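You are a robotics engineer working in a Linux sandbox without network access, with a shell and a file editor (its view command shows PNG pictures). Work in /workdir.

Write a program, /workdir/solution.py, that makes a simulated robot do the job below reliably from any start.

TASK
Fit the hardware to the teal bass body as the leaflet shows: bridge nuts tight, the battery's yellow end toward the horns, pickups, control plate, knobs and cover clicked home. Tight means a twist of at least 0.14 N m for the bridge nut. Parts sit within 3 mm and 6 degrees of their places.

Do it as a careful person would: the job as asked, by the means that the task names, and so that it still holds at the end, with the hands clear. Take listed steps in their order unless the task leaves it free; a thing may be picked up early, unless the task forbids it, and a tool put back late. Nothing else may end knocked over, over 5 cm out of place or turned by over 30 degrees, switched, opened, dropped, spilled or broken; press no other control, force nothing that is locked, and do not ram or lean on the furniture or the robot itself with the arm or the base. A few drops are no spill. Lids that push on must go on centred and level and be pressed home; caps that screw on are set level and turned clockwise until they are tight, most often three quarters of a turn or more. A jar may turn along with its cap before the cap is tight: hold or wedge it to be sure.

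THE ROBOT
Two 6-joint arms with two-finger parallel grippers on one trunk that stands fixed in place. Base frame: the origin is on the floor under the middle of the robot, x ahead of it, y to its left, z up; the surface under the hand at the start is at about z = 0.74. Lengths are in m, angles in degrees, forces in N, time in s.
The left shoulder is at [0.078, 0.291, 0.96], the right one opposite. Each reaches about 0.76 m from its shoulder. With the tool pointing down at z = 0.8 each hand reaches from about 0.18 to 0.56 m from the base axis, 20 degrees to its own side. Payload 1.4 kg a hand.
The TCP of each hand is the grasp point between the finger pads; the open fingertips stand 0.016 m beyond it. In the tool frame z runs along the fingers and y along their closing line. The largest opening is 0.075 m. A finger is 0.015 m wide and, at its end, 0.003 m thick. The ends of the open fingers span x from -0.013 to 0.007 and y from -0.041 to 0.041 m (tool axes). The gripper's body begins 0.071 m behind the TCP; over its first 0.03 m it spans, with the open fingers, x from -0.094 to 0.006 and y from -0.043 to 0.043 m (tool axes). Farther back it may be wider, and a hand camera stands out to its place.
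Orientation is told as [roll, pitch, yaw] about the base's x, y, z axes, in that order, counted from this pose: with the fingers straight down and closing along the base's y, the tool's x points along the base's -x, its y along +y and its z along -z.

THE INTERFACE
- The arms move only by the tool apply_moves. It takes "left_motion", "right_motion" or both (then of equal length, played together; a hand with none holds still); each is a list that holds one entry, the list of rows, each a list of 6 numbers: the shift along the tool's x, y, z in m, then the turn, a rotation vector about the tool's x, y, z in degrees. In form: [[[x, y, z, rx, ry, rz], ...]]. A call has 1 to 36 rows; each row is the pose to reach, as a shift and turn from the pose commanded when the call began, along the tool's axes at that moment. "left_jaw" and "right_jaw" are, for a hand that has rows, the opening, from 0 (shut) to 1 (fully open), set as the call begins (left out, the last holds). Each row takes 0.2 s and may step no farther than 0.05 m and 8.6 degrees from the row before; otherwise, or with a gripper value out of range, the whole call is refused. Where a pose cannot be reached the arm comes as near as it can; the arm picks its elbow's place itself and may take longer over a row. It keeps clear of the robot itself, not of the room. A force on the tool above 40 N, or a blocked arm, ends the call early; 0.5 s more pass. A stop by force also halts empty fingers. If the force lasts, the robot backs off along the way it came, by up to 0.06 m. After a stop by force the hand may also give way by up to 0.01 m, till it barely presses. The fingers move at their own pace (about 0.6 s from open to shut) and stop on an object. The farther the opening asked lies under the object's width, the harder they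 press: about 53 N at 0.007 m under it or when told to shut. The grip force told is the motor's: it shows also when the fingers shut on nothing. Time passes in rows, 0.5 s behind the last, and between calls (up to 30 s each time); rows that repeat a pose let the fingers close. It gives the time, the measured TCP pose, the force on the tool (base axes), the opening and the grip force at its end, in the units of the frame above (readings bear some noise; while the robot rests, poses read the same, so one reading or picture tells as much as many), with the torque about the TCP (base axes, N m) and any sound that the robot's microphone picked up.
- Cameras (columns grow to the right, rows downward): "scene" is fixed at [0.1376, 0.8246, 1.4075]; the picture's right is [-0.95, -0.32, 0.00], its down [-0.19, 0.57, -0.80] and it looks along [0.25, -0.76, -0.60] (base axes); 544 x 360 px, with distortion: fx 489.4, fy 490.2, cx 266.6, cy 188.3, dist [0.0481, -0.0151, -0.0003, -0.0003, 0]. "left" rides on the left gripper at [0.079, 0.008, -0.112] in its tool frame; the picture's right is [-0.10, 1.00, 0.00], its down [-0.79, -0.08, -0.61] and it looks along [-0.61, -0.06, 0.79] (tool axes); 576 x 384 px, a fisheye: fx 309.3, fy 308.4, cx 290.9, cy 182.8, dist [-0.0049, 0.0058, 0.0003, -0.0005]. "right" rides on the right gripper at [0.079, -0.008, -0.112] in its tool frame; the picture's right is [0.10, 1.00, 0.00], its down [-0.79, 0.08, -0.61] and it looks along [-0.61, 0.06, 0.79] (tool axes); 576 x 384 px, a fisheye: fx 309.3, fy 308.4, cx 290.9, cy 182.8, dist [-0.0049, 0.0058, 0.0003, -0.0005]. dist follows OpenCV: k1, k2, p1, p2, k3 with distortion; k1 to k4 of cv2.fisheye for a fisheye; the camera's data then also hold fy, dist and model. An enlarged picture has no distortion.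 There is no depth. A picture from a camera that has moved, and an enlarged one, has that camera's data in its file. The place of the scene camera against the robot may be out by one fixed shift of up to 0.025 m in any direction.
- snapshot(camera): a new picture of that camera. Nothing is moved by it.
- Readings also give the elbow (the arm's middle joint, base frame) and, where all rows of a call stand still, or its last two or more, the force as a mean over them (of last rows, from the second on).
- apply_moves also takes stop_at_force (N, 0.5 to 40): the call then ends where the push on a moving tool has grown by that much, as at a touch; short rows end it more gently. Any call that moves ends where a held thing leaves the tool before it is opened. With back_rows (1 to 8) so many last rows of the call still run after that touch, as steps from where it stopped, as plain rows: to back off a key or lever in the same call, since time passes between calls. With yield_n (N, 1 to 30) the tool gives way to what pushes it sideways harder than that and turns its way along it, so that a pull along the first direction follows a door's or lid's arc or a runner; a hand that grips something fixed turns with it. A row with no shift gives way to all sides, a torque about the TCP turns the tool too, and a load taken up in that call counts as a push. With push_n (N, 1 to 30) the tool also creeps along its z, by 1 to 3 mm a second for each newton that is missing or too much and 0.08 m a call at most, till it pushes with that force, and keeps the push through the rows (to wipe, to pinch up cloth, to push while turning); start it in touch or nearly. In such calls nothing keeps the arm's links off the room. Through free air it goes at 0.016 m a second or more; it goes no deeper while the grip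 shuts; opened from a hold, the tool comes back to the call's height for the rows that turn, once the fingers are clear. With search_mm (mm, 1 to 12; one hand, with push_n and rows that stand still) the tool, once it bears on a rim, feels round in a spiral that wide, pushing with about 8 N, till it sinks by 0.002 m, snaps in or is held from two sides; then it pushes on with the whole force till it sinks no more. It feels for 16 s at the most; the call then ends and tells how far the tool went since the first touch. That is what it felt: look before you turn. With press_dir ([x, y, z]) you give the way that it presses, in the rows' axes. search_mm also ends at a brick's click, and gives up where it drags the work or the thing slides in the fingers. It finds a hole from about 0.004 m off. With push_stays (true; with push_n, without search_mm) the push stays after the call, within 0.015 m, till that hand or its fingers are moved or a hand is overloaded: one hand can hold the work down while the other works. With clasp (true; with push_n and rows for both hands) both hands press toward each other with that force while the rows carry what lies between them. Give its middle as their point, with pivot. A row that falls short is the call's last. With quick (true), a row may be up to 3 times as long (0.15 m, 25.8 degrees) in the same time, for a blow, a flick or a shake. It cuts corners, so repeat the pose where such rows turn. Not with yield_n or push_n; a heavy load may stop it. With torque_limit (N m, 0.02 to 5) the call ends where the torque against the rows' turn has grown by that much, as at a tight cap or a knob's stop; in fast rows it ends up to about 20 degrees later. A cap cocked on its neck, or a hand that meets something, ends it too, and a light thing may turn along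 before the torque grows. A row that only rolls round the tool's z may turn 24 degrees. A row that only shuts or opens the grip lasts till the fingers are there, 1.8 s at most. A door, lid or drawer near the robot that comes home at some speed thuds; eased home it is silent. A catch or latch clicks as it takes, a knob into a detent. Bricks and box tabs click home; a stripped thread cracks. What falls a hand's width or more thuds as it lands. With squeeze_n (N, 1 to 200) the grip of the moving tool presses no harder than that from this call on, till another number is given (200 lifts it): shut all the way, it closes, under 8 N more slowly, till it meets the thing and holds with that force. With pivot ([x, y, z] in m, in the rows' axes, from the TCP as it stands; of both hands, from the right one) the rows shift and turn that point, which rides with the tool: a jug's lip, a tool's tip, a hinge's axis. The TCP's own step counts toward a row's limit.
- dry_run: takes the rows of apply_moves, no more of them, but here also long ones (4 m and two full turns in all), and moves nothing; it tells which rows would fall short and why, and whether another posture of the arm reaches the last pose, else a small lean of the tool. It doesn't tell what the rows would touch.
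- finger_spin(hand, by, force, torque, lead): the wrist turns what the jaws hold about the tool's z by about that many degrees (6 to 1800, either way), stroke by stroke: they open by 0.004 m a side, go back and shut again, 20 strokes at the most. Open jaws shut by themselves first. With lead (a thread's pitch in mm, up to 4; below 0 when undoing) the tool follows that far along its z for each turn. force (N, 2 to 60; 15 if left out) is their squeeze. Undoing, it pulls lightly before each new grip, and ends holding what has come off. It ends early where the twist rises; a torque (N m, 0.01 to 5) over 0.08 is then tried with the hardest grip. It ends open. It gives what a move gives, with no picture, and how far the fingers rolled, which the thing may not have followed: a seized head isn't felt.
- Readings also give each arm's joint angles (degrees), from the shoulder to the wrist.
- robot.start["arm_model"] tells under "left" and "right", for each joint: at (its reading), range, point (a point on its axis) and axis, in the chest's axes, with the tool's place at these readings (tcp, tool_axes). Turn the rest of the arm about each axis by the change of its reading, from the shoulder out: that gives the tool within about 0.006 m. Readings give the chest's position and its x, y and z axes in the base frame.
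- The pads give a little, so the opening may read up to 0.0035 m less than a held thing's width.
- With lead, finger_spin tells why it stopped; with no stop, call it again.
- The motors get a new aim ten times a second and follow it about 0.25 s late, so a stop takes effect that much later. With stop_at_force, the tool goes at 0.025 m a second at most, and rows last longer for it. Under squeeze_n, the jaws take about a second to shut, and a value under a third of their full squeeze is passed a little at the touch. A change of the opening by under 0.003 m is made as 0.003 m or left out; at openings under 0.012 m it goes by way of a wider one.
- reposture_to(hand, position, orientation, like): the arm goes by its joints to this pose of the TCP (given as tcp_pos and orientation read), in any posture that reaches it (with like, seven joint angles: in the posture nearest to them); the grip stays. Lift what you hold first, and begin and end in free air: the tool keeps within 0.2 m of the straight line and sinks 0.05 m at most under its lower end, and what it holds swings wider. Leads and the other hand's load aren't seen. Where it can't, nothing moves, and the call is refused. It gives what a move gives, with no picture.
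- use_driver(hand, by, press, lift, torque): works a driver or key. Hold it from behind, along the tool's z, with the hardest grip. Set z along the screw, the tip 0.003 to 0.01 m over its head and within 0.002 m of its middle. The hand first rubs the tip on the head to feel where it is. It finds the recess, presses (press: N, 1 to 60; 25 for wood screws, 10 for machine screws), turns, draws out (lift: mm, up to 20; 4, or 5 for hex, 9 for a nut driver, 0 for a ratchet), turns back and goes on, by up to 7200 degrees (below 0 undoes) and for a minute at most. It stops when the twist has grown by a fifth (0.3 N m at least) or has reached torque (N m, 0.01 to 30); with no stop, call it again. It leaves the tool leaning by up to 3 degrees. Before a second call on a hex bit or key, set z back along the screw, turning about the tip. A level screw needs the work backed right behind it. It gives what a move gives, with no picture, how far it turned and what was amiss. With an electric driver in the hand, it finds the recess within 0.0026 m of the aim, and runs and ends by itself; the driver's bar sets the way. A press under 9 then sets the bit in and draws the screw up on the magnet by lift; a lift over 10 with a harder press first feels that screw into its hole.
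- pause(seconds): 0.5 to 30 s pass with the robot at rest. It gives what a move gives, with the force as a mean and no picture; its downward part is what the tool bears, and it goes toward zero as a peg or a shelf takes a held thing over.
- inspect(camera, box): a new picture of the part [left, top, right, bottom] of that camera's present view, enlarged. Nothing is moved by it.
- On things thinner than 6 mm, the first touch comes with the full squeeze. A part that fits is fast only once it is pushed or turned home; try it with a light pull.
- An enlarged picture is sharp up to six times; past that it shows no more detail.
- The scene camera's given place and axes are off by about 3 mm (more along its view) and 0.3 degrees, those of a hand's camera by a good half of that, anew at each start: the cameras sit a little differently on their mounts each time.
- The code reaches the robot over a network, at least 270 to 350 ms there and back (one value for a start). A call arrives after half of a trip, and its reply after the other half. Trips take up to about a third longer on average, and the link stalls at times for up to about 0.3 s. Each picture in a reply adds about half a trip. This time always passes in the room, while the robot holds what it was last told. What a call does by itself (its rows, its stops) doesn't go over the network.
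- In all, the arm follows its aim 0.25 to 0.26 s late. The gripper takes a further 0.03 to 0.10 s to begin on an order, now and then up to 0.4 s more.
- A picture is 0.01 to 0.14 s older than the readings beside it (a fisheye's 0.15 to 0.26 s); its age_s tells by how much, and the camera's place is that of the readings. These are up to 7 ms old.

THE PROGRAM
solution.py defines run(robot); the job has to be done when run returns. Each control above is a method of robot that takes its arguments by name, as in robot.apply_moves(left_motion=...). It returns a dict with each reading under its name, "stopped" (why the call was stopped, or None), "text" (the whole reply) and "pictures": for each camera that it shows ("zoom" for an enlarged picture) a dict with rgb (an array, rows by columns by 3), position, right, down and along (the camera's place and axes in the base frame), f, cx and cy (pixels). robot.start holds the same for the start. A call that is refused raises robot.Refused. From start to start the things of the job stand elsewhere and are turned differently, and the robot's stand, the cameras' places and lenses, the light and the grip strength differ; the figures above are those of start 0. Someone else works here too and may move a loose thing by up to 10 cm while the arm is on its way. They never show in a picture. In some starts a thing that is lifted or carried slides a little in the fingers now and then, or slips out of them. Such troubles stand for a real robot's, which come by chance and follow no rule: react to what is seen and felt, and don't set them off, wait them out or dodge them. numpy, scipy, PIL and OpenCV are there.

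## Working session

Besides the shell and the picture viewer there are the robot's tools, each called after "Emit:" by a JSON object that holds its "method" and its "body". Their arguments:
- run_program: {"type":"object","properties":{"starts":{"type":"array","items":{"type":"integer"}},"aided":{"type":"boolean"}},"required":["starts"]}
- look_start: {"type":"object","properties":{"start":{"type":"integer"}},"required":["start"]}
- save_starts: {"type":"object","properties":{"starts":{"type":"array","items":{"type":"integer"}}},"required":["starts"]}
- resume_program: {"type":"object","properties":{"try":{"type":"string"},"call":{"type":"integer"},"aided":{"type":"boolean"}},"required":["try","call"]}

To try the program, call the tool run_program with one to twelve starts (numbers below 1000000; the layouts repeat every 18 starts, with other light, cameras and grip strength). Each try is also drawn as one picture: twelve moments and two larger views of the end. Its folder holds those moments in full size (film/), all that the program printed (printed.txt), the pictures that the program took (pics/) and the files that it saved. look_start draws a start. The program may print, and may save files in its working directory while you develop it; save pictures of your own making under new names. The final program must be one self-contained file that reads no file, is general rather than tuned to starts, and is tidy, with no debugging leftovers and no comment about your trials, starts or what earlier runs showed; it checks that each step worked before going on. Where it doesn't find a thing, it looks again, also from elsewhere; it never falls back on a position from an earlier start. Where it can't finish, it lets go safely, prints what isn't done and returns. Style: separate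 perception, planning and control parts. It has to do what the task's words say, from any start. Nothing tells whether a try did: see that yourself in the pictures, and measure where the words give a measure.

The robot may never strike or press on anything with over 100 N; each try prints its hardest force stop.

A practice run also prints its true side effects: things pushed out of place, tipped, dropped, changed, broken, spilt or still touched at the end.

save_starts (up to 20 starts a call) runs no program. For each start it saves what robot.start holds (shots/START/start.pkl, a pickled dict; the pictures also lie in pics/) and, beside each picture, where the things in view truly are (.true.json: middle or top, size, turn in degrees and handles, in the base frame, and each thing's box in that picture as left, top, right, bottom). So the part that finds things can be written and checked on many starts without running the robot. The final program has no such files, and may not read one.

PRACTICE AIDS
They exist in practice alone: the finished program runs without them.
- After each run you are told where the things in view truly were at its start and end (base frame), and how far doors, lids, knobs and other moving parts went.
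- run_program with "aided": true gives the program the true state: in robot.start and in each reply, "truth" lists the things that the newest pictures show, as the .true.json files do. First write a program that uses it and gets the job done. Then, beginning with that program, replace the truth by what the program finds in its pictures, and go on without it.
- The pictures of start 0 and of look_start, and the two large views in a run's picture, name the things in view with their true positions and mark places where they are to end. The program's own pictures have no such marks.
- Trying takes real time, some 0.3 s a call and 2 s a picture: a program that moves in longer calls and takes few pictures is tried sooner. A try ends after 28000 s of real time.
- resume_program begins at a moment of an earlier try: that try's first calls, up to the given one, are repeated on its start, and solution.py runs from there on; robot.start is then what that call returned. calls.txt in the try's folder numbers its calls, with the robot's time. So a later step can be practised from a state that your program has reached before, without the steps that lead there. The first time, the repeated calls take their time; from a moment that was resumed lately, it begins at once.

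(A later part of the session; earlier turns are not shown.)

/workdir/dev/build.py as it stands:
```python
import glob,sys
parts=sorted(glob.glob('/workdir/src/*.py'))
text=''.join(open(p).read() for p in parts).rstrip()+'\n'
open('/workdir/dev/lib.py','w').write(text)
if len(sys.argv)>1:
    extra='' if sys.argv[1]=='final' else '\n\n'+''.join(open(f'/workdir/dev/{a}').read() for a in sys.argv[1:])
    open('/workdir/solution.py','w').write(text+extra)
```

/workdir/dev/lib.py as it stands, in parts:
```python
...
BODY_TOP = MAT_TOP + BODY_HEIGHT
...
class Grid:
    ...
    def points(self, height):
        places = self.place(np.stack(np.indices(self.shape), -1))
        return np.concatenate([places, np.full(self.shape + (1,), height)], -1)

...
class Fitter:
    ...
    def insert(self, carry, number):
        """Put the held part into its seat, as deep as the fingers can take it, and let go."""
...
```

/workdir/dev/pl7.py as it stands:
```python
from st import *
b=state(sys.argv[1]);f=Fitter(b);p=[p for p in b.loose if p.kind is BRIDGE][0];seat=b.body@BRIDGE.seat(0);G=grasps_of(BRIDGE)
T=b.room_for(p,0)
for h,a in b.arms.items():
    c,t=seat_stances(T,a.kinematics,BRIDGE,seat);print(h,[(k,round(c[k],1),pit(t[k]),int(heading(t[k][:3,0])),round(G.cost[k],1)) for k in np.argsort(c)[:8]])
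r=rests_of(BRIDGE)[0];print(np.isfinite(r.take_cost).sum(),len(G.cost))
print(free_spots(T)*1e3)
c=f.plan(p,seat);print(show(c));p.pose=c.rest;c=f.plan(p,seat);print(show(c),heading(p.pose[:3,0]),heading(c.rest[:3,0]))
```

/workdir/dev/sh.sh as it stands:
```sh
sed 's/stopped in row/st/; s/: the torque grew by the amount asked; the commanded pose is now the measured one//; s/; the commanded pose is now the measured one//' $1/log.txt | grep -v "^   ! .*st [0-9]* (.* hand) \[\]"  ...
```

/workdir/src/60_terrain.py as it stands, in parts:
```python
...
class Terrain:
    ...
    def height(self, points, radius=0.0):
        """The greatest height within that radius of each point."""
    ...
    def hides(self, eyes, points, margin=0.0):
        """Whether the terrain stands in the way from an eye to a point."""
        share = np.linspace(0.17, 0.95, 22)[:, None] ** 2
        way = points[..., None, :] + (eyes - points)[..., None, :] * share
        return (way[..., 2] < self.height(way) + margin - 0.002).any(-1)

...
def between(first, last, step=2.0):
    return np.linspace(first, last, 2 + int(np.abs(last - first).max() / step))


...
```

View /tmp/a.png

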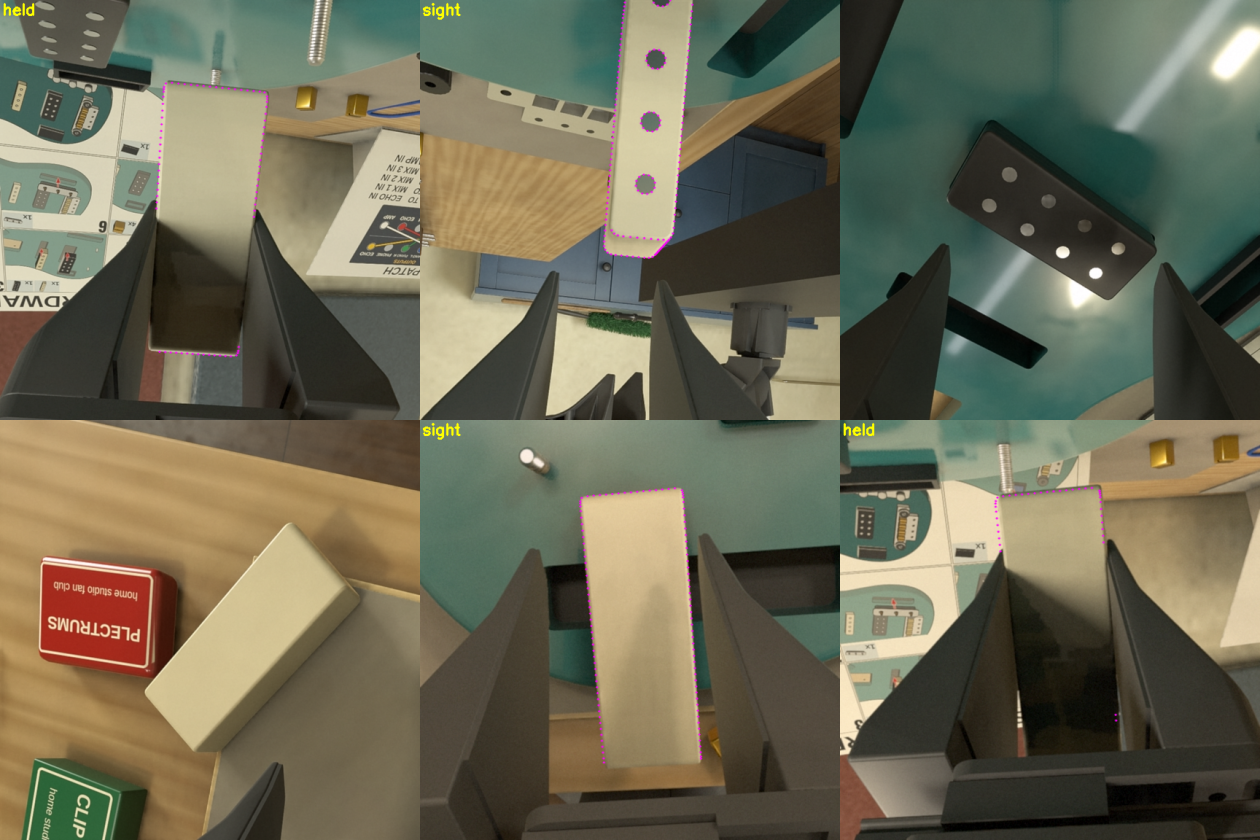

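```bash
cd /workdir && cat > dev/hops.py <<'EOF'
import glob,sys,collections
H=collections.defaultdict(list)
for f in sum((glob.glob(f'/workdir/runs/{a}_start*/log.txt') for a in sys.argv[1:]),[]):
    n=0
    for l in open(f):
        if l.startswith('== '): k=l[3:].rsplit(' ',1)[0];n=0
        if l.startswith('   aim'): n+=1
        if n and l.startswith('  measure'): H[k].append(n-2);n=0
        if n and l.startswith('  TROUBLE'): H[k].append(-(n-2));n=0
for k,v in H.items(): print(k,sorted(v))
EOF
python3 dev/hops.py 03[5-9] 04?; sed -n 95,262p src/56_recognise.py
```

```text
wide pickup [-24, -24, -24, -24, -24, 1, 1, 1, 1, 1, 1, 1, 1, 1, 1, 1, 1, 1, 2, 2, 2, 2, 2]
slim pickup [1, 1, 1, 1, 1, 1, 1, 1, 1, 1, 1, 1, 1, 1, 2, 2, 2, 2]
bridge [1, 1, 1, 1, 1, 1, 1, 1, 1, 1, 1, 1, 1, 2, 2, 2, 2, 2]
bridge nut [-24, 1, 1, 1, 1, 1, 1, 1, 1, 1, 1, 1, 1, 1, 1, 1, 1, 1, 1, 1, 1, 1, 1, 1, 1, 1, 1, 1, 1, 2, 3, 3, 3, 5, 13, 17]
saddle [1, 1, 1, 1, 1, 1, 1, 1, 1, 1, 1, 1, 1, 1, 1, 1, 1, 1, 1, 1, 1, 1, 1, 1, 1, 1, 1, 1, 1, 1, 1, 1, 1, 1, 1, 1, 1, 1, 1, 1, 1, 1, 1, 1, 2, 2, 2, 2, 2, 2, 2, 2, 2, 2, 2, 2, 3, 3, 3, 3, 3, 3]
control plate [-1, 1, 1, 1, 1, 1, 1, 1, 1, 1, 1, 2, 4]
knob [1, 1, 1, 1, 1, 1, 1, 1, 1, 1, 1, 1, 1, 1, 1, 1, 1, 1, 1, 1, 1, 1, 1, 1, 1, 1, 1, 1, 1, 1, 1, 1, 2, 2, 3]
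battery [1, 1, 1, 1, 1, 1, 1, 1, 1, 1]
battery cover [-24, -9, -5, -3, -2, -2, 1, 1, 2, 2, 3, 3, 5, 6, 14]
            total += score / len(maps)
            poses.append(shift(move) @ aimed)
        tries.append((total, poses))
    best = []
    for _, poses in sorted(tries, key=lambda entry: -entry[0]):
        if all(kind.turn_between(poses[0], other[0]) > apart for other in best):
            best.append(poses)
        if len(best) == count:
            break
    return best


def fit_views(kind, poses, views, prior, blockers):
    """Fit a part to views whose places are each a little off, from its pose in each of them.

    Returns the common pose, how sure that is, and each view's own fit.
    """
    pivot = np.mean([apply(pose, kind.middle) for pose in poses], 0)
    guess = shift(pivot) @ spin(poses[0]) @ shift(-kind.middle)
    play, degrees = np.linalg.inv(doubt(1.5, 0.3)), np.repeat([1, 180 / np.pi], 3)
    for spans in ((3, 2), (1.5, 1)):
        total, pull, centres = prior.copy(), np.zeros(6), []
        for view, start in zip(views, poses):
            fit = fit_shape(kind.shape, guess, [view], prior, spans, pivot, blockers, start)
            own = twist(shift(-pivot) @ fit.pose @ inverse(guess) @ shift(pivot)) / degrees
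            damping = np.linalg.inv(np.eye(6) + fit.information @ play)
            total += damping @ fit.information
            pull += damping @ (fit.information + prior) @ own
            centres.append(apply(fit.pose, kind.middle))
        move = np.linalg.solve(total, pull) * degrees
        common = shift(pivot) @ untwist(move) @ shift(-pivot) @ guess
        poses = [shift(centre) @ spin(common) @ shift(-kind.middle) for centre in centres]
    fits = [fit_shape(kind.shape, pose, [view], doubt(1, 0.7), (1, 0.8), apply(pose, kind.middle),
                      blockers) for view, pose in zip(views, poses)]
    return common, total, fits


def tones(view, points, octave=0):
    """Brightness, warmth and greenness (logarithms) with which these points show."""
    red, green, blue = np.moveaxis(np.log(sample(view.smooth(octave), view.project(points)) + 4),
                                   -1, 0)
    return (red + green + blue) / 3, red - blue, green - (red + blue) / 2


# The brightness against the ground, the warmth and the greenness that each material can show.
TONES = {"black": ((-3, -0.12), (-0.35, 0.8), (-0.07, 0.16)),
         "cream": ((-0.45, 1.2), (-0.2, 0.4), (0.005, 0.11)),
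         "brass": ((-2, 1.5), (0.3, 3), (0.12, 1)), "yellow": ((-2, 1), (0.3, 3), (0.12, 1)),
         "blue": ((-2, 0.5), (-1.5, -0.25), (-0.35, -0.06)),
         "chrome": ((-1, 1.5), (-0.4, 0.8), (-0.1, 0.13)),
         "steel": ((-1, 1), (-0.35, 0.5), (-0.08, 0.08))}


def colour_match(view, kind, pose, blockers):
    """The share of a part's faces that show their material's colour, the worst counting most."""
    points, owner = kind.shape.faces(apply(inverse(pose), view.eye))
    points = apply(pose, points)
    ring = apply(pose, kind.middle) + layers(circle(kind.size + 0.016), -0.01)
    shown, ring = view.shows(points, 3, blockers), ring[view.shows(ring, 3, blockers)]
    if shown.sum() < 8 or not len(ring):
        return 0.0
    light, warm, _ = tones(view, ring)
    seen = np.array(tones(view, points[shown])).T - [np.median(light + 0.6 * (warm < -0.3)), 0, 0]
    materials = np.array([solid.material for solid in kind.shape.solids])[owner[shown]]
    limits = np.array([TONES[material] for material in materials])
    right = ((seen > limits[..., 0]) & (seen < limits[..., 1])).all(1)
    return min((right[materials == m].sum() + 1) / ((materials == m).sum() + 1) for m in materials)


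def markedness(view, kind, pose):
    """How plainly the top shows its marks: above zero if they are there, below if it is blank."""
    lines = MM * np.vstack([np.linspace(mark.points, np.roll(mark.points, 1, 0), 12).reshape(-1, 3)
                            for mark in kind.shape.marks])
    facing = unit(apply(inverse(pose), view.eye) - lines.mean(0))[2]
    if facing < 0.25:
        return 0.0
    half = np.ptp(kind.shape.hull, axis=0)[:2] / 2 - (1.5 + 0.5 / facing) * MM
    grid = np.stack(np.meshgrid(*(np.arange(-h, h, 0.3 * MM) for h in half), lines[:1, 2],
                                indexing="ij"), -1)[:, :, 0]
    if view.shows(apply(pose, lines)).mean() < 0.9:
        return 0.0
    patch = np.log(sample(view.smooth(0), view.project(apply(pose, grid))) + 10)
    slope = np.gradient(cv2.GaussianBlur(patch, (0, 0), 1.2), axis=1)
    busy = ((slope - cv2.GaussianBlur(slope, (0, 0), 6)) ** 2).sum(2) + 1e-9
    near = cKDTree(lines).query(grid)[0] < MM
    ratio = busy[near].mean() / busy[~near & near.any(1)[:, None]].mean()
    return np.clip(np.log(ratio) - 0.8, -0.8, 1.2)


@dataclass(eq=False)
class Finding:
    """A part as some views show it. Evidence is the length of edge (m) that speaks for it."""
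    kind: Kind
    pose: np.ndarray
    views: list
    poses: list
    support: float
    colour: float
    evidence: float
    sureness: float = np.inf

    @property
    def credible(self):
        return self.support > 0.45 and self.colour > 0.4 and self.evidence > 0.45 * self.kind.size

    @property
    def core(self):
        """Points well within the part."""
        return apply(self.pose, (self.kind.shape.skin + self.kind.middle) / 2)

    def settle_alias(self):
        """Of the poses with the same outline, take the one that puts the marks where they are."""
        middle = self.kind.middle
        aliases = shift(middle) @ self.kind.aliases @ shift(-middle)
        if len(aliases) > 1:
            scores = np.array([sum(markedness(view, self.kind, pose @ alias)
                                   for view, pose in zip(self.views, self.poses))
                               for alias in aliases])
            best = np.argmax(scores + 0.1 * (np.arange(len(scores)) == 0))
            upright = aliases[:, 2, 2] * aliases[best, 2, 2] > 0
            self.sureness = scores[best] - scores[~upright].max()
            self.pose, self.poses = self.pose @ aliases[best], [p @ aliases[best] for p in self.poses]


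def weigh(kind, poses, views, prior, terrain, top):
    """Fit a part, and judge the result; it should rest on the terrain, at that level at most."""
    blockers = [(terrain, np.eye(4), 0.0)]
    pose, _, fits = fit_views(kind, poses, views, prior, blockers)
    length = sum(fit.length for fit in fits)
    borne = sum(fit.length * fit.support for fit in fits)
    colour = max(colour_match(view, kind, fit.pose, blockers) for view, fit in zip(views, fits))
    hull = apply(pose, kind.shape.hull)
    grounds = np.minimum(terrain.height(hull, 0.004), top)
    afloat = max((hull[:, 2] - grounds).min(), TABLE_TOP - hull[:, 2].min(), 0)
    likely = min(1, 0.3 + colour) / (1 + (afloat / 0.012) ** 4)
    return Finding(kind, pose, views, [fit.pose for fit in fits],
                   min(fit.support for fit in fits), colour,
                   likely * (borne - 0.3 * length) / len(views))


NUDGES = turn(np.array(list(product((-7, 0, 7), repeat=3))))


def recognise(kind, views, point, span, terrain):
    """The pose near a point in which a part of this kind best explains the views."""
    top = BODY_TOP if point[2] > BODY_TOP - 0.005 else MAT_TOP
    grounds = terrain.height(point + layers(circle(kind.size / 2 + 2 * span, sides=8), 0))
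    grounds = np.clip(grounds, TABLE_TOP if top == MAT_TOP else top, top)
    ground, even = (grounds.min() + grounds.max()) / 2, grounds.min() > top - 0.002
    maps = [EdgeMap(view, view.ground(view.project(point), ground + 0.012),
                    span + 0.62 * kind.size + 0.01, max(0.55 * MM, kind.size / 110))
            for view in views]

    def best_of(choices, count, apart, rotation):
        prior = doubt((10, 10, 3 if even else 6), rotation)
        return max((weigh(kind, poses, views, prior, terrain, top)
                    for poses in scan_poses(maps, kind, choices, span, ground, count, apart)),
                   key=lambda finding: finding.evidence)

    best = best_of(attitudes(kind, False), 4, 12, (1, 1, 8))
    if best.support < (0.5 if even else 0.72) and best.colour > 0.15:
        leaning = best_of(attitudes(kind, True), 5, 25, 12)
        nudged = best_of(NUDGES @ spin(leaning.pose), 3, 5, 6)
        best = max(best, leaning, nudged, key=lambda f: f.evidence * (1 if f is best else 0.9))
    best.settle_alias()
    return best
```

```bash
cd /workdir && for r in runs/038_* runs/04[01]_*; do echo "#### $r"; sh dev/sh.sh $r 2>/dev/null | sed -n '/== battery cover/,$p' | cut -c1-150 | awk '/aim off/{n++; if(n>7)next} !/aim off/{n=0} {print}' | grep -v "^Trying\|CHECKP\|exam\|^find" | head -42; done
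```

```text
#### runs/038_start42
== battery cover 0
  study [1048|1635] battery cover (531 -308 758) T0 s0.88 n 2 sup 0.77 col 1.00 sure 9.0
  plan [1048|1637] right  c1.6 r1.4 w32 o42 -8>-7 
  sight (0.6 1.9 -1.0) 0.6 deg sup 0.83
  held (-0.2 0.6 -1.1 -0.2 1.2 0.4) 0.84 w30.8
   aim off (-0.6 -3.3 13.6 0.6 0.0 0.4) held (0.2 1.0 0.3 -0.2 -0.6 -0.2) 0.63 seat (0.0 0.0 -0.6) 0.68 
   aim off (0.7 0.5 6.7 0.2 -0.2 0.0) held (0.4 -0.4 0.1 0.0 -0.1 -0.1) 0.62 seat (0.3 0.1 -0.6) 0.77 
   aim off (-0.2 0.4 -6.8 -0.6 0.4 0.3) held (-0.2 0.2 -0.2 -0.0 0.1 -0.0) 0.65 seat (-0.2 -0.3 -1.0) 0.73 
   bear 10 (-0.0 0.1 0.1) 0.1 deg F (-0 -1 11)
   ! [1076|1666]  ['heard: snap']
   bear 18 (-0.1 -0.7 -0.9) 0.4 deg F (-0 -1 18)
  measure [1082|1672] -0.5 [([0.237, -0.014, 0.798], 0)]
All hardware is fitted.
#### runs/038_start43
#### runs/038_start44
#### runs/038_start45
== battery cover 0
  study [1096|1526] battery cover (605 -364 759) T1 s0.87 n 2 sup 0.82 col 1.00 sure 9.0
  plan [1096|1527] right  c3.7 r1.5 w32 o42 -24>-23 
  sight (2.0 2.0 1.0) 0.2 deg sup 0.83
  held (-0.9 1.0 -1.4 0.3 0.6 0.6) 0.80 w30.6
   aim off (-0.4 0.6 13.0 -0.7 -0.6 0.1) held (-0.8 -1.2 -0.2 0.2 0.4 -0.0) 0.68 seat (0.8 0.9 1.4) 0.64 
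   aim off (-0.5 2.6 5.9 1.1 -0.1 -0.1) held (0.2 0.3 0.9 0.2 -1.0 -0.1) 0.61 seat (1.6 -0.3 1.8) 0.73 
   aim off (0.4 -0.5 -0.8 0.6 0.1 0.2) held (0.0 0.2 0.3 0.1 -0.1 -0.1) 0.60 seat (-0.0 0.9 0.1) 0.74 
   aim off (-0.0 -0.6 -7.1 0.0 0.2 -0.3) held (-0.2 0.0 0.3 0.1 0.0 0.2) 0.72 seat (-0.2 0.9 0.3) 0.71 
   bear 10 (0.3 -0.2 -1.3) 0.1 deg F (2 0 12)
   ! [1131|1571]  ['heard: snap']
   bear 18 (-2.1 0.2 -4.8) 0.6 deg F (-0 -2 19)
  measure [1137|1579] -0.2 [([0.491, 0.05, 0.798], 0)]
All hardware is fitted.
#### runs/038_start46
#### runs/038_start47
== battery cover 0
  study [1131|1588] battery cover (702 -441 758) T1 s0.81 n 3 sup 0.67 col 1.00 sure 9.0
  plan [1131|1590] right  c15.4 r2.2 w32 o42 -45>-45 rest (397 175 752)
  sight (-0.8 -2.0 4.2) 1.0 deg sup 0.85
  held (0.8 1.2 -1.4 0.5 0.4 0.4) 0.80 w30.5
  held (-0.6 -0.3 0.1 -0.2 -0.1 -0.3) 0.80 w30.5
  plan [1148|1609] left  c9.1 r2.0 w63 o74 -37>-38 
  sight (3.4 -0.5 -0.1) 0.2 deg sup 0.83
  held (1.9 -0.6 -1.9 -0.2 -4.3 -0.0) 0.61 w61.9
   aim off (-3.8 0.2 7.9 0.1 4.4 0.1) held (-0.3 -0.0 0.5 0.0 4.6 -0.1) 0.64 seat (1.0 -0.5 1.2) 0.57 
   aim off (2.2 -1.1 6.0 -0.4 -1.0 -0.7) held (1.2 -1.6 0.8 0.5 -0.8 0.2) 0.60 seat (0.8 -0.7 1.9) 0.59 
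   aim off (1.7 -0.3 -8.3 -0.1 -6.7 -0.3) held (2.2 1.8 0.6 0.2 -7.0 0.2) 0.66 seat (-0.5 1.2 -0.3) 0.49 
   bear 10 (-1.4 -2.2 -2.6) 0.4 deg F (10 -8 10)
   ! [1176|1646] st 11 (left hand): the arm was blocked; the commanded pose ['heard: snap']
   bear 18 (1.0 0.3 -0.3) 0.8 deg F (-2 2 0)
  measure [1182|1653] -0.4 [([0.591, 0.0, 0.798], 0)]
All hardware is fitted.
#### runs/040_start7
#### runs/041_start48
== battery cover 0
  study [2678|3155] battery cover (671 -343 759) T1 s0.83 n 3 sup 0.64 col 1.00 sure 9.0
  plan [2678|3158] right  c7.7 r2.1 w63 o74 -39>-38 rest (379 -71 792)
  sight (0.4 -2.7 0.3) 1.2 deg sup 0.86
  held (0.1 -0.7 -1.1 0.1 0.8 -0.0) 0.85 w61.9
  held (0.1 0.0 0.4 -0.1 -0.5 -0.0) 0.80 w61.9
  plan [2694|3174] left  c1.7 r1.2 w32 o42 15>15 
  sight (-2.3 -0.7 -1.2) 1.4 deg sup 0.78
  held (-1.3 -0.2 -1.4 0.0 1.1 -0.1) 0.86 w30.9
   aim off (1.4 3.8 12.3 -0.5 0.3 0.2) held (-0.1 -0.6 -0.0 -0.1 0.1 -0.1) 0.76 seat (-0.8 -0.3 -0.2) 0.78 
   aim off (-1.2 2.5 2.6 -0.4 0.4 0.6) held (0.2 0.5 0.4 -0.2 0.5 0.1) 0.69 seat (-0.0 -0.0 -0.2) 0.82 
   aim off (-0.5 -0.3 -2.6 1.3 0.2 0.2) held (0.3 -0.8 -0.3 -0.1 -0.7 -0.2) 0.73 seat (-0.0 -0.0 -1.7) 0.80 
   aim off (1.7 0.1 -1.4 -0.1 -0.4 -0.1) held (-1.6 -0.1 2.4 -0.1 -0.5 0.2) 0.79 seat (-0.1 -0.3 -0.6) 0.80 
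   aim off (0.2 0.8 -8.5 0.5 -0.3 0.3) held (-0.0 -0.1 0.8 -0.1 -0.4 0.1) 0.84 seat (-0.3 -0.0 -0.3) 0.80 
   bear 10 (-1.3 -0.3 -2.6) 0.4 deg F (-0 0 10)
   ! [2735|3226]  ['heard: snap']
   bear 18 (-2.2 0.5 -5.6) 0.6 deg F (1 -1 17)
  measure [2741|3236] 0.8 [([0.541, 0.1, 0.798], 0)]
All hardware is fitted.
#### runs/041_start49
== battery cover 0
  study [1108|1587] battery cover (461 -337 758) T0 s0.84 n 2 sup 0.82 col 1.00 sure 9.0
  plan [1108|1587] right  c5.7 r1.9 w63 o74 -30>-30 
  sight (1.3 -0.9 1.2) 0.3 deg sup 0.87
  held (-0.7 0.7 0.5 -0.1 -0.2 0.2) 0.84 w61.9
   aim off (1.2 -1.7 12.4 -0.1 0.3 -0.3) held (0.1 0.0 -0.3 -0.1 0.7 -0.0) 0.72 seat (0.9 0.4 2.0) 0.57 
   aim off (0.5 -1.0 4.6 -0.2 -1.5 0.5) held (0.2 -0.1 0.5 -0.2 -1.6 -0.3) 0.56 seat (0.6 0.5 2.5) 0.78 
   aim off (0.8 2.6 -0.9 0.5 -0.1 -0.1) held (0.3 0.3 0.1 -0.2 -0.0 0.3) 0.52 seat (0.2 -0.4 0.7) 0.77 
   aim off (0.3 -0.1 -0.3 0.1 0.2 -0.6) held (-0.7 -0.2 0.7 0.3 0.2 0.2) 0.49 seat (0.4 0.2 0.7) 0.77 
   aim off (0.9 0.2 -0.6 0.0 0.4 -0.2) held (-0.2 0.0 0.6 0.2 -0.1 0.1) 0.51 seat (-0.3 0.9 0.8) 0.76 
   aim off (1.1 -0.1 -0.5 0.1 -0.1 -0.4) held (-0.2 0.0 0.7 0.3 0.0 0.2) 0.50 seat (-0.6 1.2 0.7) 0.77 
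   aim off (-0.4 1.1 -0.3 -0.3 0.1 -0.3) held (-0.6 0.1 0.6 0.3 0.1 0.3) 0.50 seat (0.1 -0.1 0.8) 0.78 
  TROUBLE [1288|1792] the battery cover does not enter its seat
  held (-0.5 0.3 0.1 -0.2 1.3 -0.4) 0.81 w61.9
== battery cover 0
  study [1309|1815] battery cover (463 -336 759) T0 s0.84 n 2 sup 0.76 col 1.00 sure 9.0
  plan [1309|1816] right  c6.2 r2.0 w32 o42 -29>-30 
  sight (0.3 -3.5 -1.3) 2.6 deg sup 0.81
  held (-0.2 0.1 -3.3 -0.2 1.3 0.1) 0.74 w30.7
   aim off (-2.2 -1.5 11.0 -0.2 -0.1 -0.2) held (0.1 1.6 -0.2 0.1 0.0 -0.1) 0.68 seat (-0.3 1.7 2.3) 0.59 
   aim off (-0.6 0.9 6.0 -0.0 -0.1 0.3) held (-0.2 0.4 0.0 -0.1 0.1 -0.2) 0.59 seat (0.3 1.2 2.3) 0.61 
   aim off (1.0 1.7 -0.7 0.8 -0.3 -0.1) held (0.4 -0.0 0.6 0.2 -1.0 -0.1) 0.58 seat (0.0 1.0 0.8) 0.72 
   aim off (-0.3 0.1 -7.1 0.1 0.3 0.3) held (0.1 0.2 0.7 -0.0 -0.6 0.0) 0.65 seat (-0.6 0.7 1.0) 0.67 
   bear 10 (-0.6 0.8 -1.5) 0.3 deg F (3 0 12)
   ! [1344|1854]  ['heard: snap']
   bear 18 (-1.9 -0.8 -4.9) 0.8 deg F (-1 -1 18)
  measure [1350|1861] -0.2 [([0.548, -0.013, 0.798], 0)]
All hardware is fitted.
#### runs/041_start50
#### runs/041_start51
== battery cover 0
  study [1134|1629] battery cover (571 -410 759) T1 s0.71 n 3 sup 0.60 col 1.00 sure 9.0
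  plan [1134|1630] right  c2.0 r1.4 w32 o42 -14>-15 
  sight (-1.1 4.3 1.5) 2.0 deg sup 0.83
  held (1.0 -0.8 -0.6 -0.0 0.2 0.1) 0.83 w30.5
   aim off (4.0 -1.0 13.5 -0.3 -0.7 -0.2) held (0.4 -0.2 0.2 -0.0 -0.5 -0.0) 0.71 seat (-0.1 0.5 1.1) 0.64 
   aim off (0.1 -0.7 3.2 0.1 -0.0 0.1) held (0.1 -0.1 -0.0 0.1 -0.0 -0.0) 0.66 seat (-0.4 1.0 1.7) 0.76 
   aim off (0.1 1.7 -1.8 -0.5 0.0 -0.4) held (-0.1 -0.1 -0.3 0.2 0.2 -0.0) 0.65 seat (-0.5 -0.2 0.8) 0.75 
   aim off (-0.5 2.1 0.4 -0.9 -0.2 0.1) held (-1.2 0.2 1.1 0.0 1.3 0.1) 0.63 seat (-0.5 -0.3 0.2) 0.75 
   aim off (-0.5 1.6 -0.0 0.3 0.1 0.1) held (0.0 0.0 0.3 -0.1 -0.3 -0.1) 0.68 seat (0.3 -1.5 0.6) 0.75 
   aim off (0.4 -1.1 -1.0 1.5 0.0 0.1) held (0.8 0.1 0.1 0.1 -1.1 -0.0) 0.69 seat (-0.7 0.2 0.3) 0.76 
   aim off (-0.9 0.9 -0.9 0.2 -0.5 -0.4) held (-0.4 -0.0 1.1 0.2 -0.0 -0.0) 0.63 seat (-0.7 -0.2 0.9) 0.74 
   bear 10 (-0.5 1.0 -0.8) 0.3 deg F (-2 -2 10)
   ! [1250|1751]  ['heard: snap']
   bear 18 (-1.4 0.8 -4.0) 0.6 deg F (-3 -3 17)
  measure [1256|1758] -0.3 [([0.441, 0.05, 0.798], 0)]
All hardware is fitted.
#### runs/041_start61
#### runs/041_start62
== battery cover 0
  study [1235|1748] battery cover (541 -521 756) T16 s0.69 n 3 sup 0.64 col 1.00 sure 9.0
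  plan [1235|1749] right  c3.8 r2.1 w32 o42 -8>-23 
  sight (1.8 -2.2 1.4) 3.0 deg sup 0.80
  held (0.6 0.2 -0.6 -0.4 0.3 0.4) 0.79 w30.4
   aim off (6.6 -1.6 15.9 -1.3 -0.7 0.1) held (0.3 -2.1 -1.5 0.0 0.5 -0.4) 0.69 seat (-0.4 -0.5 1.1) 0.72 
   aim off (-0.5 -0.4 5.8 -0.1 -0.1 -0.3) held (0.4 0.0 -0.4 0.1 0.1 0.0) 0.62 seat (0.3 -0.9 0.9) 0.70 
   aim off (0.7 1.0 -0.6 0.2 -0.3 -0.2) held (0.3 -0.1 -0.4 0.0 -0.0 -0.0) 0.60 seat (-0.6 -0.6 -0.1) 0.64 
   aim off (0.7 1.7 -0.3 0.0 -0.2 0.2) held (-0.1 0.0 0.6 0.2 0.2 -0.0) 0.59 seat (-0.4 -1.5 -0.4) 0.65 
   aim off (-0.3 -2.0 -6.4 0.5 0.2 0.2) held (-0.1 0.1 0.2 -0.1 -0.7 0.1) 0.65 seat (0.1 -0.5 -0.4) 0.57 
  measure [1278|1797] 0.7 [([0.491, -0.05, 0.799], 0)]
   bear 10 (-1.7 0.1 -0.2) 0.5 deg F (-2 -1 11)
   ! [1288|1809]  ['heard: snap']
   bear 18 (-2.2 -1.1 -2.7) 0.7 deg F (-1 -0 18)
  measure [1292|1814] 0.5 [([0.491, -0.05, 0.798], 0)]
All hardware is fitted.
```

```bash
cd /workdir/dev && export OMP_NUM_THREADS=1 && python3 build.py && python3 pl7.py 2366.7; sh sh.sh ../runs/041_start48 | sed -n '/== bridge 0/,/== bridge nut/p' | grep "plan\|TROU" | head -40
```

```text
left [(np.int64(438), np.float64(0.2), -8, -179, np.float64(1.0)), (np.int64(628), np.float64(0.2), -8, -179, np.float64(1.1)), (np.int64(390), np.float64(0.2), -8, -179, np.float64(1.5)), (np.int64(580), np.float64(0.2), -8, -179, np.float64(2.0)), (np.int64(439), np.float64(0.2), 0, -179, np.float64(1.1)), (np.int64(629), np.float64(0.2), 0, -179, np.float64(1.2)), (np.int64(391), np.float64(0.2), 0, -179, np.float64(1.5)), (np.int64(581), np.float64(0.2), 0, -179, np.float64(1.9))]
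right [(np.int64(575), np.float64(12.2), -45, -179, np.float64(1.2)), (np.int64(385), np.float64(13.1), -45, -179, np.float64(1.1)), (np.int64(623), np.float64(13.1), -45, -179, np.float64(0.9)), (np.int64(433), np.float64(14.7), -45, -179, np.float64(0.8)), (np.int64(574), np.float64(17.5), -53, -179, np.float64(1.0)), (np.int64(384), np.float64(18.5), -53, -179, np.float64(0.9)), (np.int64(622), np.float64(18.5), -53, -179, np.float64(0.8)), (np.int64(432), np.float64(20.1), -53, -179, np.float64(0.7))]
72 758
[[ 397. -191.  752.]
 [ 349. -233.  752.]
 [ 379. -287.  752.]
 [ 331.  253.  752.]
 [ 337.  355.  752.]
 [ 421.  343.  752.]
 [ 445.  169.  792.]
 [ 379.  -71.  792.]
 [ 367.   19.  792.]
 [ 385.  121.  792.]]
left c13.2 w48 o59 -38>-38 [424. 354. 752.]
left c11.5 w48 o59 -8>-8 [424. 354. 752.] 75.0 75.0
  plan [1314|1611] left  c13.2 r2.5 w48 o59 -38>-38 rest (424 354 752)
  plan [1331|1622] left  c11.5 r1.3 w48 o59 -7>-8 rest (424 354 752)
  plan [1345|1633] left  c11.5 r1.3 w48 o59 -7>-8 rest (424 354 752)
  plan [1360|1646] left  c11.5 r1.3 w48 o59 -8>-8 rest (424 354 752)
  plan [1374|1658] left  c11.5 r1.3 w48 o59 -8>-8 rest (424 354 752)
  plan [1389|1671] left  c11.5 r1.3 w48 o59 -8>-8 rest (424 354 752)
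  TROUBLE [1405|1685] the bridge does not come to lie as it is needed
  plan [1411|1689] left  c13.8 r3.0 w48 o59 -38>-38 rest (359 -227 752)
  plan [1429|1706] right  c10.5 r1.2 w48 o59 8>7 rest (338 -236 752)
  TROUBLE [1433|1711] the bridge does not lie as it did
  plan [1447|1723] right  c11.5 r1.3 w48 o59 8>8 rest (360 -233 752)
  plan [1465|1738] right  c11.4 r1.2 w48 o59 8>8 rest (360 -233 752)
  plan [1479|1751] right  c11.4 r1.2 w48 o59 7>8 rest (360 -233 752)
  plan [1494|1765] right  c11.4 r1.2 w48 o59 8>8 rest (360 -233 752)
  plan [1509|1778] right  c11.4 r1.2 w48 o59 8>8 rest (360 -233 752)
  plan [1524|1793] right  c11.4 r1.2 w48 o59 8>8 rest (360 -233 752)
  TROUBLE [1539|1806] the bridge does not come to lie as it is needed
  plan [1546|1812] right  c12.4 r2.2 w48 o59 -8>-8 rest (356 -290 752)
  plan [1562|1828] right  c11.4 r1.2 w48 o59 7>7 rest (378 -290 752)
  plan [1578|1845] right  c11.4 r1.2 w48 o59 7>7 rest (378 -290 752)
  plan [1593|1858] right  c11.4 r1.2 w48 o59 7>7 rest (378 -290 752)
  plan [1607|1870] right  c11.4 r1.2 w48 o59 7>7 rest (378 -290 752)
  plan [1624|1883] right  c11.4 r1.2 w48 o59 7>7 rest (378 -290 752)
  TROUBLE [1639|1894] the bridge does not come to lie as it is needed
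  plan [1645|1898] right  c11.5 r1.3 w48 o59 8>8 rest (377 -299 752)
  plan [1662|1914] right  c11.5 r1.2 w48 o59 8>8 rest (377 -299 752)
  plan [1676|1928] right  c11.5 r1.2 w48 o59 8>8 rest (377 -299 752)
  plan [1691|1940] right  c11.5 r1.2 w48 o59 8>8 rest (377 -299 752)
  plan [1705|1951] right  c11.5 r1.2 w48 o59 8>8 rest (377 -299 752)
  plan [1720|1965] right  c11.5 r1.2 w48 o59 8>8 rest (377 -299 752)
  TROUBLE [1734|1977] the bridge does not come to lie as it is needed
  plan [1740|1981] right  c12.3 r2.0 w48 o59 7>7 rest (400 -180 752)
  plan [1758|1997] right  c11.5 r1.2 w48 o59 -8>-8 rest (400 -180 752)
  plan [1773|2010] right  c11.5 r1.3 w48 o59 -8>-8 rest (400 -180 752)
  plan [1787|2023] right  c11.5 r1.3 w48 o59 -8>-8 rest (400 -180 752)
  plan [1801|2037] right  c11.5 r1.3 w48 o59 -8>-8 rest (400 -180 752)
  plan [1815|2051] right  c11.5 r1.3 w48 o59 -8>-8 rest (400 -180 752)
  TROUBLE [1830|2065] the bridge does not come to lie as it is needed
  plan [1837|2069] right  c14.1 r3.5 w48 o59 -30>-30 rest (338 -236 752)
  plan [1854|2086] left  c6.3 r2.7 w48 o59 -30>-30 
```

```bash
cd /workdir/dev && export OMP_NUM_THREADS=1 && cat ed.py && cat > /tmp/e1.py <<'EOF'
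import sys;sys.path.insert(0,'/workdir/dev')
from ed import *
T='src/60_terrain.py'
between(T,'    def hides(self, eyes','    def level_room','''    def hides(self, eyes, points, margin=0.0):
        """Whether the terrain stands in the way from an eye to a point; tall things count wider."""
        share = np.linspace(0.17, 0.95, 26)[:, None] ** 2
        way = points[..., None, :] + (eyes - points)[..., None, :] * share
        wide = self.height(way, 0.006)
        heights = np.where(wide > BODY_TOP + 0.05, wide, self.height(way))
        return (way[..., 2] < heights + margin - 0.002).any(-1)

    def level_room''')
EOF
sed -n 1,40p ../src/57_spot.py
```

```text
def sub(path, old, new, count=1):
    path='/workdir/'+path
    t=open(path).read()
    assert t.count(old)==count, (path, old, t.count(old))
    open(path,'w').write(t.replace(old,new))
def between(path, first, last, new):
    """replace from the start of `first` up to (not including) `last`"""
    path='/workdir/'+path
    t=open(path).read()
    assert t.count(first)==1, (path, first, t.count(first))
    a=t.index(first);b=len(t) if last is None else t.index(last,a)
    open(path,'w').write(t[:a]+new+t[b:])


# ======================================================================================
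# Perception: what lies on the mat and the table
# ======================================================================================

def disc(diameter):
    return cv2.getStructuringElement(cv2.MORPH_ELLIPSE, (diameter, diameter))


def tidy(mask, closing, opening):
    """A mask with its gaps and holes filled and its thin streaks taken off."""
    mask = cv2.morphologyEx(mask.astype(np.uint8), cv2.MORPH_CLOSE, disc(closing))
    for outline in cv2.findContours(mask, cv2.RETR_EXTERNAL, cv2.CHAIN_APPROX_SIMPLE)[0]:
        if cv2.contourArea(outline) < 6000:
            cv2.fillPoly(mask, [outline], 1)
    return cv2.morphologyEx(mask, cv2.MORPH_OPEN, disc(opening))


def silhouettes(view, placed, grown):
    """The pixels that these shapes cover, grown by so many m."""
    mask = np.zeros(view.rgb.shape[:2], np.uint8)
    for shape, pose in placed:
        for solid in shape.solids:
            corners = apply(pose, solid.corners)
            corners = corners[angle(corners - view.eye, view.pose[:3, 2]) < 75]
            if len(corners):
                hull = cv2.convexHull(view.project(corners).clip(-3000, 3000).astype(np.int32))
                rim = 2 * (grown + solid.radius) * view.scale(corners.mean(0))
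                cv2.fillPoly(mask, [hull], 1)
                cv2.polylines(mask, [hull], True, 1, int(np.clip(rim, 1, 60)))
    return mask


def within_mat(points):
    """How far these points of the mat's frame lie within its rim."""
    return np.minimum(0.2585 - np.abs(points[..., 0] - 0.1035), 0.3855 - np.abs(points[..., 1]))


def coloured(warm, green):
```

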